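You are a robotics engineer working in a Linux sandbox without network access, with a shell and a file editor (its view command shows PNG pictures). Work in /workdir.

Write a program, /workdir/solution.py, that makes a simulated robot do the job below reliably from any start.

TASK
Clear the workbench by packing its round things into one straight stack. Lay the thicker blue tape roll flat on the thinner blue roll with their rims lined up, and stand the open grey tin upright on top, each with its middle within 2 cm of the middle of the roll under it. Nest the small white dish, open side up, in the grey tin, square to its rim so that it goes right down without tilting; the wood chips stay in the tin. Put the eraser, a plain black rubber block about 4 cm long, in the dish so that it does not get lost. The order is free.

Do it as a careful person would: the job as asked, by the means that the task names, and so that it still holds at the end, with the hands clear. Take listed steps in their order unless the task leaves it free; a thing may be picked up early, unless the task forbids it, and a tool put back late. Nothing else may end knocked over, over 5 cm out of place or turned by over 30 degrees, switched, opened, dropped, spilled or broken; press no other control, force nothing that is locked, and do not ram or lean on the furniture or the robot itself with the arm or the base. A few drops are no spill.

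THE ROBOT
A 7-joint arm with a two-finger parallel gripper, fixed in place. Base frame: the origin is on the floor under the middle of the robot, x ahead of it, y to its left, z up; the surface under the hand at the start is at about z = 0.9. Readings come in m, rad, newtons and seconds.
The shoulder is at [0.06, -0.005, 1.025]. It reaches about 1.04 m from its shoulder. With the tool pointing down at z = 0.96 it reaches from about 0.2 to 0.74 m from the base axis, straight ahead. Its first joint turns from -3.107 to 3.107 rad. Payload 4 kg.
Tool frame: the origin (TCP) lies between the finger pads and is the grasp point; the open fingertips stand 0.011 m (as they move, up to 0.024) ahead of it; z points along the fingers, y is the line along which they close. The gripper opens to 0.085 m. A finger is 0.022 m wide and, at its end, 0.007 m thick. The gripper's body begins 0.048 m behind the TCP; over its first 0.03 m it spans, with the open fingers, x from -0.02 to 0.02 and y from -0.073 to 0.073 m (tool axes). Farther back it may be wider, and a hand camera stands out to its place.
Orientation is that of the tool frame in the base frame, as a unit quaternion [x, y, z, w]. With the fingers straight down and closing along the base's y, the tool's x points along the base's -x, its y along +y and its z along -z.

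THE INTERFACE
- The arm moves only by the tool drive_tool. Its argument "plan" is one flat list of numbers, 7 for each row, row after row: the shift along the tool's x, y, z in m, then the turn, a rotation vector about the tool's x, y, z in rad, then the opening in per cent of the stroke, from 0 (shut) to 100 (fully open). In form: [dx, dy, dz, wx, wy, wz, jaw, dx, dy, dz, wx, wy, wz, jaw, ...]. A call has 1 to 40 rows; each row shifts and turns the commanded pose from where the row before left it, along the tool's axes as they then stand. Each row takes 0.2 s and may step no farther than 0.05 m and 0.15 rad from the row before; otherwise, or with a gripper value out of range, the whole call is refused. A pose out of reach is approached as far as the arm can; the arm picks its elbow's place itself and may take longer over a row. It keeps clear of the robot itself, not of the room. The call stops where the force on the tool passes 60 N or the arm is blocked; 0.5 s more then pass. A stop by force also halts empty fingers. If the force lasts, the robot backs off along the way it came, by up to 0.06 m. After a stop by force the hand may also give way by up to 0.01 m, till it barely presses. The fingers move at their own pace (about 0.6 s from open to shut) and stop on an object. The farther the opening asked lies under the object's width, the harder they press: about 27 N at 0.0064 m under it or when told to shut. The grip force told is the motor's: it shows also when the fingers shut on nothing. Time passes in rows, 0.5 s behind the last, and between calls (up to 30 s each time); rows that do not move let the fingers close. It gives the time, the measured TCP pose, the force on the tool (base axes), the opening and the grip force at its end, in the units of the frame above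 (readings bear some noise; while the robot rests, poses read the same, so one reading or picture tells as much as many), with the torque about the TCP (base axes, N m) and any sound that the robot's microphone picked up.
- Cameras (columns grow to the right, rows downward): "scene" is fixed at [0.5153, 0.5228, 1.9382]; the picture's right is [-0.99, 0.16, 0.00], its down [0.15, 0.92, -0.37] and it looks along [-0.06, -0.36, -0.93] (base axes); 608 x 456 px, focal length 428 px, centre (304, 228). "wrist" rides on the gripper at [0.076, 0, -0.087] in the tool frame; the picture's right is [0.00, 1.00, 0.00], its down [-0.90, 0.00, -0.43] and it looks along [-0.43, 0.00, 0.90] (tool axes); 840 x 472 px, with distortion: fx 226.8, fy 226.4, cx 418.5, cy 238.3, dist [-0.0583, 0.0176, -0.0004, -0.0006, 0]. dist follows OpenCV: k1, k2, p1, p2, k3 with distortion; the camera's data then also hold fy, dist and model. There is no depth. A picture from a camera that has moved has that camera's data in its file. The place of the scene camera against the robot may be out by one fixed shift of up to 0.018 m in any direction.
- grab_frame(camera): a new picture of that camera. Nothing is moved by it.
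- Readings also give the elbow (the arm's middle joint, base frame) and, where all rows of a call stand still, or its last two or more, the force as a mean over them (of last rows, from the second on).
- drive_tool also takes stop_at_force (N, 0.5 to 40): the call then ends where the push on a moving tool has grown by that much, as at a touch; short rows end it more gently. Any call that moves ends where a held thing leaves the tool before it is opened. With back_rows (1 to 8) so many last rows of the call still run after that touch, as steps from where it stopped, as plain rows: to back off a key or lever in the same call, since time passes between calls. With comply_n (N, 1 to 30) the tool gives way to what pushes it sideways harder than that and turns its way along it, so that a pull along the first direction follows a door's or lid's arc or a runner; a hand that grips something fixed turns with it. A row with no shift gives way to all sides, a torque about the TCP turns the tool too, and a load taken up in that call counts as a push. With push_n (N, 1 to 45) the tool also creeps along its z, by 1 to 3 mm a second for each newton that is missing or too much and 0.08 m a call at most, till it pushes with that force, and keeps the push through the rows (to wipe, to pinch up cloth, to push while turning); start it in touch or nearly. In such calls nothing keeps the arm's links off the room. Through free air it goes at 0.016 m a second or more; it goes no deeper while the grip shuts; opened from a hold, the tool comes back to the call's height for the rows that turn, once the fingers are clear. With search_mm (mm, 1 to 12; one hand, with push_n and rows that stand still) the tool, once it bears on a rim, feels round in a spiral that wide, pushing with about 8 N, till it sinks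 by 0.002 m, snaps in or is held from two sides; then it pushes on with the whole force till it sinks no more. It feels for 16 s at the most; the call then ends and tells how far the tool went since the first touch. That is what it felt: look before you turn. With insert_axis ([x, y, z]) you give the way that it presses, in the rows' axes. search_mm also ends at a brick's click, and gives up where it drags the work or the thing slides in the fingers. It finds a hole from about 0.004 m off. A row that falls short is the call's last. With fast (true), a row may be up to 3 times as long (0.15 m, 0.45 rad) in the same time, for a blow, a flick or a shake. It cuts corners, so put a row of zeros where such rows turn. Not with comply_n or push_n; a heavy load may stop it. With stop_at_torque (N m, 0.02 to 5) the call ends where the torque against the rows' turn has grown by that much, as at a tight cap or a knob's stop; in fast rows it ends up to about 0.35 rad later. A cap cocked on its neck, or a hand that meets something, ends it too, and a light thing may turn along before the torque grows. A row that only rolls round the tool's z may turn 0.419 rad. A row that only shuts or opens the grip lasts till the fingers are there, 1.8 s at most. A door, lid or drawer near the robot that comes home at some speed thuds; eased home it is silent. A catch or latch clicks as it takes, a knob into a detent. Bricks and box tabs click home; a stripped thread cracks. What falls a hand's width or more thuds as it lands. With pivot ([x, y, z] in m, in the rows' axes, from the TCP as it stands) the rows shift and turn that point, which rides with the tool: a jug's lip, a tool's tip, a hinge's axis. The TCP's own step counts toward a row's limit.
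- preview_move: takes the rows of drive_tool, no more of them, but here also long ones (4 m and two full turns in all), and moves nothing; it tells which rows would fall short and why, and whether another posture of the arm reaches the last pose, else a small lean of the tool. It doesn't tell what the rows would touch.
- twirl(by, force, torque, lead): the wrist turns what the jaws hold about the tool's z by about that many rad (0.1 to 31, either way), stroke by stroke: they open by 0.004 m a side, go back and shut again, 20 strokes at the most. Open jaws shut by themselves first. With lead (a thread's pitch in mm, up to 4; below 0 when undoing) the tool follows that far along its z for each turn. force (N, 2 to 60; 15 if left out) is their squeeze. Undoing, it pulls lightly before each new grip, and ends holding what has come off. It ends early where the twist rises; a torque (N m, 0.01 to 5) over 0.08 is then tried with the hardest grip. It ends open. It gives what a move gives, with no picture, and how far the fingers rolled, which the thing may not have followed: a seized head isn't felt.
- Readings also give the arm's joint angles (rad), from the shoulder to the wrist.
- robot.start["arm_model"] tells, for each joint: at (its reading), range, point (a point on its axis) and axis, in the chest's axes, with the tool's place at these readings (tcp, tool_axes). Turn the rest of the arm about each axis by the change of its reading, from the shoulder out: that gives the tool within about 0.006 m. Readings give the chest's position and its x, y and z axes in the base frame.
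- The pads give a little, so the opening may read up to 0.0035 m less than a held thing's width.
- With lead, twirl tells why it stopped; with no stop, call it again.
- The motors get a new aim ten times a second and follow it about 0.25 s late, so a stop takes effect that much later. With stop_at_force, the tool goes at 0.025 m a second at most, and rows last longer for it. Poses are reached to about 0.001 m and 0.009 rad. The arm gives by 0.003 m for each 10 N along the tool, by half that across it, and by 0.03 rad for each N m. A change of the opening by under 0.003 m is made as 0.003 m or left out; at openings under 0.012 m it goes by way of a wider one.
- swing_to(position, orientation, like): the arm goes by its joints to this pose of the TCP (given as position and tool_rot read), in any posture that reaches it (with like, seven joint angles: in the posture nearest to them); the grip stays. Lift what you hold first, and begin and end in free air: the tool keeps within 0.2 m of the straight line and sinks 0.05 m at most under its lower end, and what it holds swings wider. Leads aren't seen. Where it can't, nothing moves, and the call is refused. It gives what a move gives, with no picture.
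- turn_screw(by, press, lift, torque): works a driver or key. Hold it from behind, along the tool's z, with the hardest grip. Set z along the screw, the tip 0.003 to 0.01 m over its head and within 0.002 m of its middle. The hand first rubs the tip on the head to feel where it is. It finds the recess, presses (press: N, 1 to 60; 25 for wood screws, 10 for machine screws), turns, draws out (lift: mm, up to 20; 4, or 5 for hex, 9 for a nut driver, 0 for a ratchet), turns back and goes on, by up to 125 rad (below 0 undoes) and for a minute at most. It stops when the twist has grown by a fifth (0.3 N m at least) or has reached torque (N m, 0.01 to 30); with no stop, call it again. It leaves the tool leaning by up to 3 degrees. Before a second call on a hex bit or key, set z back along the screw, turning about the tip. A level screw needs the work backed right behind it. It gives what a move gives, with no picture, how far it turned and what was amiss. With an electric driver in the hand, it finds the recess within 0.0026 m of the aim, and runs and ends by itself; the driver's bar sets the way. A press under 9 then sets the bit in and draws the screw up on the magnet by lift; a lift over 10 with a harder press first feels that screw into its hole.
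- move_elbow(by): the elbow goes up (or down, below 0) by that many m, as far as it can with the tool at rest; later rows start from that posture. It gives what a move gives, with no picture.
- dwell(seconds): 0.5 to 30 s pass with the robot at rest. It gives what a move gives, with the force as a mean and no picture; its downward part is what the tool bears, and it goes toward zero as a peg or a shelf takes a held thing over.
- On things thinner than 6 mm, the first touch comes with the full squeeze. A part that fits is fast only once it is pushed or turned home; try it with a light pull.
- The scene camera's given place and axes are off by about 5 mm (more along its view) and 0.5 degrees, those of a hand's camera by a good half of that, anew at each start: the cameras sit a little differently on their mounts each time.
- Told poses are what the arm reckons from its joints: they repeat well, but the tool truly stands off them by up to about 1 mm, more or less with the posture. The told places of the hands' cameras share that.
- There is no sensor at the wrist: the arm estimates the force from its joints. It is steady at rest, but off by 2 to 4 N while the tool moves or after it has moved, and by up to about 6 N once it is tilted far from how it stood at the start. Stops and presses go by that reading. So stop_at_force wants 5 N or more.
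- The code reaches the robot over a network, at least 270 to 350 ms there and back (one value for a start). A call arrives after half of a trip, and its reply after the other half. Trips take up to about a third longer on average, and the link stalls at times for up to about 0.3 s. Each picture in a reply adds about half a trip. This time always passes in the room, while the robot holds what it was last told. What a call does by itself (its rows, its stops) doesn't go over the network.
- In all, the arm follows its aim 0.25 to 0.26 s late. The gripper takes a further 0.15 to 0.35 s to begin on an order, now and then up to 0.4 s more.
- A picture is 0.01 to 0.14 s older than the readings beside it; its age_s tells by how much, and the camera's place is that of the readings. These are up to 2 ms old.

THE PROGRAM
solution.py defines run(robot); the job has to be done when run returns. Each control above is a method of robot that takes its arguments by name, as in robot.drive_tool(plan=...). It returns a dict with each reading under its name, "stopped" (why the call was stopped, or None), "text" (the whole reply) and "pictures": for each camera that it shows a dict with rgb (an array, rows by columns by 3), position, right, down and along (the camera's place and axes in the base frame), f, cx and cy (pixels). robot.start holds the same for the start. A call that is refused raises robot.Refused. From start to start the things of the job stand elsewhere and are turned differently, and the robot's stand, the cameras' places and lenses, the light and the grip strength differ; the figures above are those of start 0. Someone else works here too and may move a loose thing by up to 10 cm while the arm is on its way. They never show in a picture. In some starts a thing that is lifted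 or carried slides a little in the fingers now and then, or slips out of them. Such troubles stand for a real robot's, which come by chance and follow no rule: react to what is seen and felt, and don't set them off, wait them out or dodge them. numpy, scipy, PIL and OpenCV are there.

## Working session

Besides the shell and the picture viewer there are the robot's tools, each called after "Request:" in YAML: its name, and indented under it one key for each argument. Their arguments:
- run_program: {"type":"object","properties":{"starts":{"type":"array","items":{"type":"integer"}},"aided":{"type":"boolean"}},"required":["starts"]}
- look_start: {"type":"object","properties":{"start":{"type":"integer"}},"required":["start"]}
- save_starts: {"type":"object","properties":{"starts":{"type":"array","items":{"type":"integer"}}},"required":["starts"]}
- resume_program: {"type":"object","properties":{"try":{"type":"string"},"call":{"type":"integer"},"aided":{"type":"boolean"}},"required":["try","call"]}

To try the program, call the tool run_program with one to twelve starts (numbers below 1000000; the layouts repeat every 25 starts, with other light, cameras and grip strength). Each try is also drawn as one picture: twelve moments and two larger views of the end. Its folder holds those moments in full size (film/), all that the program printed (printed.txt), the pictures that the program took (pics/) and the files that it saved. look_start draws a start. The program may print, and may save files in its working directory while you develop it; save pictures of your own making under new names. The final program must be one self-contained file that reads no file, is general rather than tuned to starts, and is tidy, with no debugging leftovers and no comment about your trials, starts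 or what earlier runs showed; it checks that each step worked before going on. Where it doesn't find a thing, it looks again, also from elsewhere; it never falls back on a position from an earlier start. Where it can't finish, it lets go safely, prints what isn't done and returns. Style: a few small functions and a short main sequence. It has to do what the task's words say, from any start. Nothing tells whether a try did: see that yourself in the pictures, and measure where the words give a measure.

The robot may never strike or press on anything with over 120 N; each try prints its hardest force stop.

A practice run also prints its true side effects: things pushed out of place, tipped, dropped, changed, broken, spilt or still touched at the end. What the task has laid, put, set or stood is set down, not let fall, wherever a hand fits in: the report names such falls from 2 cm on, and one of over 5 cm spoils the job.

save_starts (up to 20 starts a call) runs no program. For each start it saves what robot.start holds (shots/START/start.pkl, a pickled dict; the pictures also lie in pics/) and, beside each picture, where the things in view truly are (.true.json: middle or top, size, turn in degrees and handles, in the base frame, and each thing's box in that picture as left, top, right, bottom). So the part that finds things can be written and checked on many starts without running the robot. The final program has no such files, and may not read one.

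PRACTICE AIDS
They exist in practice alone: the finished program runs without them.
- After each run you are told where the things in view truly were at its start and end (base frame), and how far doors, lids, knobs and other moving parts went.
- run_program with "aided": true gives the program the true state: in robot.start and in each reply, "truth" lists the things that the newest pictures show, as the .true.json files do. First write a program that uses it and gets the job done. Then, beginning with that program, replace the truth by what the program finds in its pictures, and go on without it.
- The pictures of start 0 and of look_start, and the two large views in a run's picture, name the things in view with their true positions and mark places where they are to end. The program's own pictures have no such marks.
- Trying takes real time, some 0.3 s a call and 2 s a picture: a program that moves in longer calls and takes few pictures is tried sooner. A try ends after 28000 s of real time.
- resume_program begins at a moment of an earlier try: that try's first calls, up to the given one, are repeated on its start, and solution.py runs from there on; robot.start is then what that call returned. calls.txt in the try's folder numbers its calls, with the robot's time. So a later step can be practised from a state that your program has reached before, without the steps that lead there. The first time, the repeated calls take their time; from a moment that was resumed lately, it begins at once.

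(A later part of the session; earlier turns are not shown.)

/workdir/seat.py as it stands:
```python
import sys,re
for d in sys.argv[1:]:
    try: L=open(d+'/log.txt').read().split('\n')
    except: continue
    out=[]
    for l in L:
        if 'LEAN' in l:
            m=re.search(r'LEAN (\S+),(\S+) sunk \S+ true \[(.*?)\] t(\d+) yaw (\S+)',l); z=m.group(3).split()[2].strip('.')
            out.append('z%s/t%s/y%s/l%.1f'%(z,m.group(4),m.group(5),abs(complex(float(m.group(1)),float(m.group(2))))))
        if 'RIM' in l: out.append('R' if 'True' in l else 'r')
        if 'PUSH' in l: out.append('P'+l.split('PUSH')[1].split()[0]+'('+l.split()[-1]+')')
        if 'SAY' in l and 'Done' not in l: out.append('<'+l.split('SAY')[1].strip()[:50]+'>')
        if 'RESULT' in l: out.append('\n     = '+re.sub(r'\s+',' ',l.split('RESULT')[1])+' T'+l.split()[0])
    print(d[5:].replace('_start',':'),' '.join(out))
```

Request:
run_program:
  starts: [4034,4038,4047,4007,4002,4028]
  aided: true

```text
start 4034: the program ran to its end; ended at 366 s after 194 calls; force stops 0; side effects: none; picture: runs/079_start4034/film.png
truly, at the start (base frame, m): blue masking tape roll middle [0.48, 0.441, 0.971], turned -45.0 degrees; masking tape middle [0.677, 0.303, 0.912], turned 97.0 degrees; scrap tin middle [0.794, 0.127, 0.93], turned 61.0 degrees; white oil dish middle [0.549, 0.149, 0.918], turned 29.0 degrees; black eraser middle [0.303, 0.663, 0.914], turned -39.0 degrees; fret spacing card middle [0.425, 0.281, 0.902], turned -107.0 degrees; mahogany offcut middle [0.228, 0.352, 0.933], turned -90.0 degrees
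truly, at the end (base frame, m): blue masking tape roll middle [0.677, 0.307, 0.949], turned -63.0 degrees; masking tape middle [0.677, 0.303, 0.912], turned 97.0 degrees; scrap tin middle [0.679, 0.303, 1.003], turned 77.0 degrees; white oil dish middle [0.68, 0.302, 1.007], turned 26.0 degrees; black eraser middle [0.679, 0.304, 0.999], turned -165.0 degrees; fret spacing card middle [0.425, 0.281, 0.902], turned -107.0 degrees; outer handscrew handle middle [0.553, 0.404, 0.926], turned to -0.0 degrees (shut 0.0, open 360.0); blue pencil middle [0.381, 0.391, 0.906], turned -117.0 degrees; wooden handscrew clamp middle [0.438, 0.458, 0.925], turned -108.0 degrees; handscrew jaw middle [0.49, 0.456, 0.925], turned to -0.0 degrees (shut -12.0, open 38.0); mahogany offcut middle [0.228, 0.352, 0.933], turned -90.0 degrees; inner handscrew handle middle [0.38, 0.461, 0.927], turned to 0.0 degrees (shut 0.0, open 360.0); spiral notepad middle [0.336, 0.499, 0.905], turned -111.0 degrees
truly, parts that move: outer handscrew handle turns from 0 (shut) to 360 (open) degrees: -0 at the start, -0 to -0 on the way, -0 at the end; handscrew jaw turns from -12 (shut) to 38 (open) degrees: -0 at the start, -0 to -0 on the way, -0 at the end; inner handscrew handle turns from 0 (shut) to 360 (open) degrees: -0 at the start, -0 to -0 on the way, 0 at the end
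Done.

start 4038: the program ran to its end; ended at 253 s after 138 calls; force stops 0; side effects: none; picture: runs/079_start4038/film.png
truly, at the start (base frame, m): blue masking tape roll middle [0.516, 0.405, 0.971], turned -45.0 degrees; masking tape middle [0.827, 0.179, 0.912], turned 92.0 degrees; scrap tin middle [0.798, 0.014, 0.93], turned -134.0 degrees; white oil dish middle [0.56, 0.064, 0.918], turned -27.0 degrees; black eraser middle [0.338, 0.627, 0.914], turned -39.0 degrees; mahogany offcut middle [0.263, 0.317, 0.933], turned -90.0 degrees; fret spacing card middle [0.46, 0.246, 0.902], turned -107.0 degrees; blue pencil middle [0.416, 0.356, 0.906], turned -117.0 degrees; inner handscrew handle middle [0.416, 0.425, 0.927], turned to -0.0 degrees (shut 0.0, open 360.0); wooden handscrew clamp middle [0.473, 0.422, 0.925], turned -108.0 degrees; spiral notepad middle [0.371, 0.464, 0.905], turned -111.0 degrees; handscrew jaw middle [0.525, 0.421, 0.925], turned to -0.0 degrees (shut -12.0, open 38.0); outer handscrew handle middle [0.588, 0.369, 0.926], turned to -0.0 degrees (shut 0.0, open 360.0); loose ebony fretboard middle [0.303, 0.518, 0.912], turned -132.0 degrees; green bench mat middle [0.282, 0.519, 0.901], turned -45.0 degrees
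truly, at the end (base frame, m): blue masking tape roll middle [0.829, 0.179, 0.949], turned -69.0 degrees; masking tape middle [0.827, 0.179, 0.912], turned 92.0 degrees; scrap tin middle [0.832, 0.174, 1.003], turned -121.0 degrees; white oil dish middle [0.831, 0.174, 1.007], turned -18.0 degrees; black eraser middle [0.83, 0.173, 0.999], turned -163.0 degrees; fret spacing card middle [0.46, 0.246, 0.902], turned -107.0 degrees; outer handscrew handle middle [0.588, 0.369, 0.926], turned to 0.0 degrees (shut 0.0, open 360.0); blue pencil middle [0.416, 0.356, 0.906], turned -117.0 degrees; mahogany offcut middle [0.263, 0.317, 0.933], turned -90.0 degrees; wooden handscrew clamp middle [0.473, 0.422, 0.925], turned -108.0 degrees; handscrew jaw middle [0.525, 0.421, 0.925], turned to -0.0 degrees (shut -12.0, open 38.0); inner handscrew handle middle [0.416, 0.425, 0.927], turned to -0.0 degrees (shut 0.0, open 360.0)
truly, parts that move: inner handscrew handle turns from 0 (shut) to 360 (open) degrees: -0 at the start, -0 to -0 on the way, -0 at the end; handscrew jaw turns from -12 (shut) to 38 (open) degrees: -0 at the start, -0 to -0 on the way, -0 at the end; outer handscrew handle turns from 0 (shut) to 360 (open) degrees: -0 at the start, -0 to -0 on the way, 0 at the end
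Done.

start 4047: the program ran to its end; ended at 268 s after 146 calls; force stops 0; side effects: none; picture: runs/079_start4047/film.png
truly, at the start (base frame, m): blue masking tape roll middle [0.516, 0.405, 0.971], turned -45.0 degrees; masking tape middle [0.788, 0.274, 0.912], turned -49.0 degrees; scrap tin middle [0.781, 0.0, 0.93], turned 95.0 degrees; white oil dish middle [0.571, 0.095, 0.918], turned 76.0 degrees; black eraser middle [0.339, 0.627, 0.914], turned -39.0 degrees
truly, at the end (base frame, m): blue masking tape roll middle [0.787, 0.274, 0.949], turned -59.0 degrees; masking tape middle [0.788, 0.274, 0.912], turned -49.0 degrees; scrap tin middle [0.79, 0.268, 1.003], turned 115.0 degrees; white oil dish middle [0.79, 0.268, 1.007], turned 89.0 degrees; black eraser middle [0.791, 0.269, 0.998], turned -156.0 degrees; fret spacing card middle [0.46, 0.246, 0.902], turned -107.0 degrees; blue pencil middle [0.417, 0.356, 0.906], turned -117.0 degrees; outer handscrew handle middle [0.588, 0.369, 0.926], turned to -0.0 degrees (shut 0.0, open 360.0); mahogany offcut middle [0.263, 0.317, 0.933], turned -90.0 degrees; wooden handscrew clamp middle [0.473, 0.422, 0.925], turned -108.0 degrees; handscrew jaw middle [0.526, 0.421, 0.925], turned to -0.0 degrees (shut -12.0, open 38.0); inner handscrew handle middle [0.416, 0.425, 0.927], turned to 0.0 degrees (shut 0.0, open 360.0); spiral notepad middle [0.371, 0.464, 0.905], turned -111.0 degrees
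truly, parts that move: outer handscrew handle turns from 0 (shut) to 360 (open) degrees: -0 at the start, -0 to -0 on the way, -0 at the end; handscrew jaw turns from -12 (shut) to 38 (open) degrees: -0 at the start, -0 to -0 on the way, -0 at the end; inner handscrew handle turns from 0 (shut) to 360 (open) degrees: -0 at the start, -0 to -0 on the way, 0 at the end
Done.

start 4007: the program ran to its end; ended at 391 s after 210 calls; force stops 0; side effects: none; picture: runs/079_start4007/film.png
truly, at the start (base frame, m): blue masking tape roll middle [0.48, 0.37, 0.971], turned -45.0 degrees; masking tape middle [0.691, 0.308, 0.912], turned -52.0 degrees; scrap tin middle [0.794, 0.082, 0.93], turned -115.0 degrees; white oil dish middle [0.585, -0.007, 0.918], turned -112.0 degrees; black eraser middle [0.303, 0.592, 0.914], turned -39.0 degrees; fret spacing card middle [0.425, 0.211, 0.902], turned -107.0 degrees; mahogany offcut middle [0.228, 0.282, 0.933], turned -90.0 degrees; blue pencil middle [0.381, 0.32, 0.906], turned -117.0 degrees; outer handscrew handle middle [0.553, 0.333, 0.926], turned to -0.0 degrees (shut 0.0, open 360.0); wooden handscrew clamp middle [0.438, 0.387, 0.925], turned -108.0 degrees; inner handscrew handle middle [0.38, 0.39, 0.927], turned to -0.0 degrees (shut 0.0, open 360.0)
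truly, at the end (base frame, m): blue masking tape roll middle [0.692, 0.308, 0.949], turned -56.0 degrees; masking tape middle [0.691, 0.308, 0.912], turned -52.0 degrees; scrap tin middle [0.695, 0.303, 1.003], turned -81.0 degrees; white oil dish middle [0.694, 0.303, 1.006], turned -80.0 degrees; black eraser middle [0.695, 0.302, 0.997], turned -146.0 degrees; fret spacing card middle [0.425, 0.211, 0.902], turned -107.0 degrees; outer handscrew handle middle [0.553, 0.333, 0.926], turned to -0.0 degrees (shut 0.0, open 360.0); blue pencil middle [0.381, 0.32, 0.906], turned -117.0 degrees; wooden handscrew clamp middle [0.438, 0.387, 0.925], turned -108.0 degrees; handscrew jaw middle [0.49, 0.386, 0.925], turned to -0.0 degrees (shut -12.0, open 38.0); inner handscrew handle middle [0.38, 0.39, 0.927], turned to 0.0 degrees (shut 0.0, open 360.0); mahogany offcut middle [0.228, 0.282, 0.933], turned -90.0 degrees; spiral notepad middle [0.336, 0.429, 0.905], turned -111.0 degrees; loose ebony fretboard middle [0.268, 0.483, 0.912], turned -132.0 degrees
truly, parts that move: outer handscrew handle turns from 0 (shut) to 360 (open) degrees: -0 at the start, -0 to -0 on the way, -0 at the end; inner handscrew handle turns from 0 (shut) to 360 (open) degrees: -0 at the start, -0 to -0 on the way, 0 at the end; handscrew jaw turns from -12 (shut) to 38 (open) degrees: -0 at the start, -0 to -0 on the way, -0 at the end
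Done.

start 4002: the program ran to its end; ended at 254 s after 143 calls; force stops 0; side effects: none; picture: runs/079_start4002/film.png
truly, at the start (base frame, m): blue masking tape roll middle [0.48, 0.37, 0.971], turned -45.0 degrees; masking tape middle [0.718, 0.227, 0.912], turned -136.0 degrees; scrap tin middle [0.574, -0.102, 0.93], turned 104.0 degrees; white oil dish middle [0.527, 0.05, 0.918], turned 23.0 degrees; black eraser middle [0.303, 0.592, 0.914], turned -39.0 degrees; mahogany offcut middle [0.228, 0.282, 0.933], turned -90.0 degrees; fret spacing card middle [0.425, 0.211, 0.902], turned -107.0 degrees; blue pencil middle [0.381, 0.32, 0.906], turned -117.0 degrees; inner handscrew handle middle [0.38, 0.39, 0.927], turned to -0.0 degrees (shut 0.0, open 360.0); wooden handscrew clamp middle [0.438, 0.387, 0.925], turned -108.0 degrees; handscrew jaw middle [0.49, 0.386, 0.925], turned to -0.0 degrees (shut -12.0, open 38.0); outer handscrew handle middle [0.553, 0.333, 0.926], turned to -0.0 degrees (shut 0.0, open 360.0); spiral notepad middle [0.336, 0.429, 0.905], turned -111.0 degrees
truly, at the end (base frame, m): blue masking tape roll middle [0.72, 0.229, 0.949], turned -65.0 degrees; masking tape middle [0.718, 0.227, 0.912], turned -136.0 degrees; scrap tin middle [0.722, 0.222, 1.003], turned 134.0 degrees; white oil dish middle [0.722, 0.221, 1.007], turned 31.0 degrees; black eraser middle [0.721, 0.222, 0.998], turned -166.0 degrees; fret spacing card middle [0.425, 0.211, 0.902], turned -107.0 degrees; outer handscrew handle middle [0.553, 0.333, 0.926], turned to -0.0 degrees (shut 0.0, open 360.0); blue pencil middle [0.381, 0.32, 0.906], turned -117.0 degrees; wooden handscrew clamp middle [0.438, 0.387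, 0.925], turned -108.0 degrees; handscrew jaw middle [0.49, 0.386, 0.925], turned to -0.0 degrees (shut -12.0, open 38.0); inner handscrew handle middle [0.38, 0.39, 0.927], turned to 0.0 degrees (shut 0.0, open 360.0); mahogany offcut middle [0.228, 0.282, 0.933], turned -90.0 degrees; spiral notepad middle [0.336, 0.429, 0.905], turned -111.0 degrees
truly, parts that move: inner handscrew handle turns from 0 (shut) to 360 (open) degrees: -0 at the start, -0 to -0 on the way, 0 at the end; handscrew jaw turns from -12 (shut) to 38 (open) degrees: -0 at the start, -0 to -0 on the way, -0 at the end; outer handscrew handle turns from 0 (shut) to 360 (open) degrees: -0 at the start, -0 to -0 on the way, -0 at the end
Done.

start 4028: the program ran to its end; ended at 318 s after 177 calls; force stops 0; side effects: none; picture: runs/079_start4028/film.png
truly, at the start (base frame, m): blue masking tape roll middle [0.445, 0.405, 0.971], turned -45.0 degrees; masking tape middle [0.585, 0.184, 0.912], turned 29.0 degrees; scrap tin middle [0.732, -0.032, 0.93], turned 10.0 degrees; white oil dish middle [0.496, -0.001, 0.918], turned 3.0 degrees; black eraser middle [0.268, 0.627, 0.914], turned -39.0 degrees
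truly, at the end (base frame, m): blue masking tape roll middle [0.586, 0.184, 0.949], turned -67.0 degrees; masking tape middle [0.585, 0.184, 0.912], turned 29.0 degrees; scrap tin middle [0.59, 0.178, 1.003], turned 23.0 degrees; white oil dish middle [0.59, 0.178, 1.007], turned 23.0 degrees; black eraser middle [0.589, 0.177, 0.999], turned -159.0 degrees; fret spacing card middle [0.389, 0.246, 0.902], turned -107.0 degrees; outer handscrew handle middle [0.518, 0.369, 0.926], turned to -0.0 degrees (shut 0.0, open 360.0); blue pencil middle [0.346, 0.356, 0.906], turned -117.0 degrees; handscrew jaw middle [0.455, 0.421, 0.925], turned to -0.0 degrees (shut -12.0, open 38.0); wooden handscrew clamp middle [0.402, 0.422, 0.925], turned -108.0 degrees; inner handscrew handle middle [0.345, 0.425, 0.927], turned to 0.0 degrees (shut 0.0, open 360.0); mahogany offcut middle [0.193, 0.317, 0.933], turned -90.0 degrees
truly, parts that move: outer handscrew handle turns from 0 (shut) to 360 (open) degrees: -0 at the start, -0 to -0 on the way, -0 at the end; handscrew jaw turns from -12 (shut) to 38 (open) degrees: -0 at the start, -0 to -0 on the way, -0 at the end; inner handscrew handle turns from 0 (shut) to 360 (open) degrees: -0 at the start, -0 to -0 on the way, 0 at the end; blue bar clamp pad slides from 0 (shut) to 25 (open) mm: -0 at the start, -0 to -0 on the way, -0 at the end; blue bar clamp jaw slides from 0 (shut) to 420 (open) mm: 0 at the start, 0 to 0 on the way, 0 at the end; blue bar clamp handle turns from 0 (shut) to 360 (open) degrees: -0 at the start, -0 to -0 on the way, -0 at the end; grey bar clamp jaw slides from 0 (shut) to 420 (open) mm: 0 at the start, 0 to 0 on the way, 0 at the end
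Done.
```

```bash
cd /workdir && python3 seat.py runs/079*; grep -h LEAN runs/079_start40[34][478]/log.txt | cut -c7-80;  sed -n '/RIM True/,/PICK tin/p' runs/079_start4047/log.txt | grep -v "fit \|FOUND" | sed 's/ w 0.* held None//; s/j \[.*\] *//' | cut -c1-100 | tail -32
```

```text
079:4002 z13/t1/y-0/l0.8 R z12/t1/y-0/l0.6 P4.3(10) z7/t1/y-0/l0.9 P7.9(13) 
     =  thick roll [ 2. 2. 37.] t0 tin [ 2. -7. 54.] t0 dish [ 0. -1. 4.] t1 eraser [-1. 1. -9.] t1 T254.2
079:4007 z15/t1/y10/l0.5 r z15/t3/y10/l2.1 r z16/t5/y8/l2.8 R z13/t10/y0/l5.3 r z12/t0/y0/l0.6 R z12/t3/y0/l1.3 r z11/t2/y0/l0.6 r z11/t1/y0/l0.8 r z11/t1/y0/l0.4 r z11/t1/y0/l0.5 R z11/t1/y0/l0.4 P4.5(15) z5/t2/y0/l0.7 P7.3(16) 
     =  thick roll [ 1. 0. 37.] t0 tin [ 3. -5. 54.] t0 dish [-1. 0. 3.] t3 eraser [ 1. -1. -9.] t3 T391.3
079:4028 z16/t0/y-11/l0.4 R z16/t3/y-11/l1.6 R z16/t6/y-10/l3.7 r z16/t9/y-6/l7.1 r z13/t5/y-1/l2.9 R z12/t3/y0/l1.2 R z12/t1/y0/l0.4 P4.2(9) z7/t1/y0/l0.6 P7.8(12) 
     =  thick roll [ 1. 0. 37.] t0 tin [ 4. -6. 54.] t0 dish [0. 0. 4.] t2 eraser [-1. -1. -8.] t2 T317.9
079:4034 z16/t1/y12/l0.8 R z16/t4/y12/l2.1 R z16/t8/y10/l4.7 r z16/t6/y10/l3.5 R z16/t4/y8/l2.1 R z15/t5/y7/l3.1 R z13/t5/y2/l3.2 R z12/t3/y-1/l1.7 R z11/t1/y-1/l0.8 P4.4(13) z7/t1/y0/l0.4 P7.7(15) 
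     =  thick roll [ 0. 4. 37.] t0 tin [ 2. -4. 54.] t0 dish [ 1. -1. 4.] t2 eraser [-1. 2. -8.] t2 T366.0
079:4038 z12/t3/y0/l1.6 R z11/t1/y0/l0.9 P4.7(11) z6/t1/y0/l1.0 P7.6(12) 
     =  thick roll [ 2. 0. 37.] t0 tin [ 3. -5. 54.] t0 dish [-1. 0. 4.] t1 eraser [-1. -1. -8.] t1 T252.6
079:4047 z12/t1/y-0/l0.5 R z11/t1/y-0/l0.3 P4.3(11) z6/t1/y-0/l0.5 P7.7(12) 
     =  thick roll [-1. 0. 37.] t0 tin [ 3. -6. 54.] t0 dish [0. 0. 4.] t2 eraser [ 1. 1. -9.] t2 T267.8
LEAN -0.7,0.4 sunk 0.0 true [-1.  1. 16.] t1 yaw 12 tinerr [-1.   1.2]
LEAN 1.7,-1.2 sunk 0.0 true [ 2. -1. 16.] t4 yaw 12 tinerr [0.3 0.1]
LEAN -3.2,3.4 sunk 0.0 true [-2.  2. 16.] t8 yaw 10 tinerr [-0.8  1. ]
LEAN -2.4,2.5 sunk 0.0 true [-1.  2. 16.] t6 yaw 10 tinerr [-0.8  1.7]
LEAN 0.9,-1.9 sunk 0.0 true [ 1. -1. 16.] t4 yaw 8 tinerr [0.3 0.4]
LEAN -0.7,3.0 sunk 0.0 true [ 0.  2. 15.] t5 yaw 7 tinerr [-0.2  1.6]
LEAN -0.1,-3.2 sunk 0.0 true [ 0. -2. 13.] t5 yaw 2 tinerr [-0.1 -0.1]
LEAN 1.7,0.0 sunk 0.0 true [ 1.  0. 12.] t3 yaw -1 tinerr [0.3 0.9]
LEAN -0.8,-0.1 sunk 0.0 true [ 0.  0. 11.] t1 yaw -1 tinerr [-0.3  0.2]
LEAN -0.1,-0.4 sunk 4.4 true [0. 0. 7.] t1 yaw 0 tinerr [-0.2  0.3]
LEAN -0.3,-1.6 sunk 0.0 true [ 0. -1. 12.] t3 yaw 0 tinerr [-0.7  0.4]
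LEAN -0.3,-0.8 sunk 0.0 true [ 0.  0. 11.] t1 yaw 0 tinerr [-0.6  0.6]
LEAN 0.8,0.6 sunk 4.7 true [0. 0. 6.] t1 yaw 0 tinerr [-0.8  0.6]
LEAN 0.5,-0.2 sunk 0.0 true [ 0.  0. 12.] t1 yaw -0 tinerr [-0.8  0. ]
LEAN -0.3,0.1 sunk 0.0 true [-1.  1. 11.] t1 yaw -0 tinerr [-0.1  0.7]
LEAN 0.3,-0.4 sunk 4.3 true [0. 0. 6.] t1 yaw -0 tinerr [-0.2  0.2]
184.6 LEAN -0.3,0.1 sunk 0.0 true [-1.  1. 11.] t1 yaw -0 tinerr [-0.1  0.7]
187.0   mv 103   [ 0.7856 -0.0003  1.0407] F [0.9, -0.8, 1.8] 
190.8   mv 104 G [ 0.7862 -0.0003  0.9832] F [0.7, -0.8, 0.7] 
193.8   mv 105 G [ 0.7855 -0.0013  0.9647] F [0.3, 0.5, 1.3] stopped in row 10: the force on the too
193.8 SETTLE 1.4 -
195.6   mv 106   [ 0.7849 -0.0012  0.9624] F [3.4, -2.1, 26.5] 
197.5   mv 107   [ 0.7852 -0.0011  0.9613] F [0.6, -2.4, 34.4] 
199.3   mv 108   [ 0.7849 -0.0013  0.9603] F [1.9, -0.8, 34.8] 
201.2   mv 109   [ 0.785  -0.0015  0.9596] F [0.0, -0.7, 35.3] 
203.1   mv 110   [ 0.7852 -0.0014  0.959 ] F [2.1, -0.8, 35.4] 
204.5   mv 111   [ 0.7894 -0.0019  0.9649] F [1.9, -1.1, 0.2] 
206.2   mv 112   [ 0.7895 -0.002   1.0395] F [1.4, -2.0, -0.1] 
207.2   mv 113   [ 0.7895 -0.002   1.0396] F [1.1, -2.1, 0.7] 
207.2 PUSH 4.3 of 4.0 calls 11
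208.7   mv 114   [ 0.7024 -0.0016  1.0398] F [1.6, 0.5, 1.3] 
208.7 LEAN 0.3,-0.4 sunk 4.3 true [0. 0. 6.] t1 yaw -0 tinerr [-0.2  0.2]
210.6   mv 116   [ 0.787  -0.0048  1.0398] F [1.4, -0.7, 0.4] 
214.5   mv 117 G [ 0.7876 -0.0029  0.9838] F [1.6, -1.0, 1.3] 
217.8   mv 118 G [ 0.7869 -0.0038  0.9597] F [0.6, -2.2, 2.7] stopped in row 12: the force on the to
217.8 SETTLE -3.6 -
219.7   mv 119   [ 0.7862 -0.004   0.9586] F [0.3, -1.0, 27.3] 
221.5   mv 120   [ 0.7859 -0.0039  0.9579] F [1.4, 0.1, 34.7] 
223.3   mv 121   [ 0.7861 -0.0039  0.9574] F [1.1, 0.1, 35.8] 
225.2   mv 122   [ 0.7863 -0.0042  0.9566] F [1.4, 0.0, 35.1] 
227.1   mv 123   [ 0.7862 -0.004   0.9561] F [-0.5, -0.2, 35.5] 
228.9   mv 124   [ 0.7862 -0.0041  0.9556] F [1.6, -0.6, 34.9] 
230.3   mv 125   [ 0.7898 -0.0052  0.9592] F [2.6, -1.6, -0.9] 
232.2   mv 126   [ 0.7899 -0.0048  1.0403] F [1.4, -2.8, 0.6] 
233.2   mv 127   [ 0.79   -0.0052  1.0402] F [1.2, -2.1, 0.1] 
233.2 PUSH 7.7 of 7.5 calls 12
234.8   mv 128   [ 0.7024 -0.0023  1.0407] F [1.1, 0.6, 2.3] 
234.8 PICK tin
```

```bash
cd /workdir && grep -B2 "RIM " runs/079_start4007/log.txt | grep -v "^--" | sed 's/ w 0.* held None//; s/j \[.*\] *//; s/PRESS.*//' | cut -c1-120 | paste - - - | tr -s ' \t' ' '; grep -h -B1 "RIM " runs/07[89]*/log.txt | grep SETTLE | awk '{print $3}' | sort -n | tr '\n' ' '
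```

```text
173.6 mv 92 G [0.8202 0.0582 0.9892] F [-1.9, -1.9, 16.9] 173.6 SETTLE 4.7 - 173.6 RIM False
186.9 mv 99 G [0.7704 0.1045 0.9872] F [-3.7, -2.7, 16.0] 186.9 SETTLE 2.4 - 186.9 RIM False
200.7 mv 106 G [0.8185 0.0525 0.9852] F [2.1, -1.9, 1.1] stopped in row 11: the force on the tool changed by as much 200.7 SETTLE 0.7 - 200.7 RIM True
212.0 mv 112 G [0.7876 0.1043 0.9873] F [-4.8, -1.5, 15.0] 212.0 SETTLE 2.5 - 212.0 RIM False
223.3 mv 119 G [0.8358 0.0526 0.9863] F [-2.1, -0.7, 15.6] 223.3 SETTLE 1.9 - 223.3 RIM True
236.7 mv 126 G [0.78 0.0944 0.9872] F [-2.4, -2.3, 15.9] 236.7 SETTLE 2.4 - 236.7 RIM False
248.4 mv 133 G [0.7861 0.0997 0.9873] F [-4.5, -0.9, 15.5] 248.4 SETTLE 2.5 - 248.4 RIM False
260.7 mv 140 G [0.7768 0.0785 0.9869] F [-5.8, -2.2, 16.8] 260.7 SETTLE 2.1 - 260.7 RIM False
273.8 mv 147 G [0.7839 0.0883 0.987 ] F [-4.1, -1.8, 14.6] 273.8 SETTLE 2.2 - 273.8 RIM False
286.6 mv 154 G [0.7752 0.0747 0.9866] F [-1.7, -1.3, 16.2] 286.6 SETTLE 1.8 - 286.6 RIM True
-1.6 -1.3 -1.0 -1.0 -0.8 -0.8 -0.6 -0.5 -0.5 -0.1 -0.0 -0.0 0.1 0.1 0.4 0.4 0.5 0.6 0.7 0.7 0.8 0.8 0.8 0.9 1.0 1.3 1.3 1.4 1.6 1.8 1.9 2.1 2.2 2.4 2.4 2.5 2.5 2.7 2.9 3.0 4.7 5.7 5.7 
```

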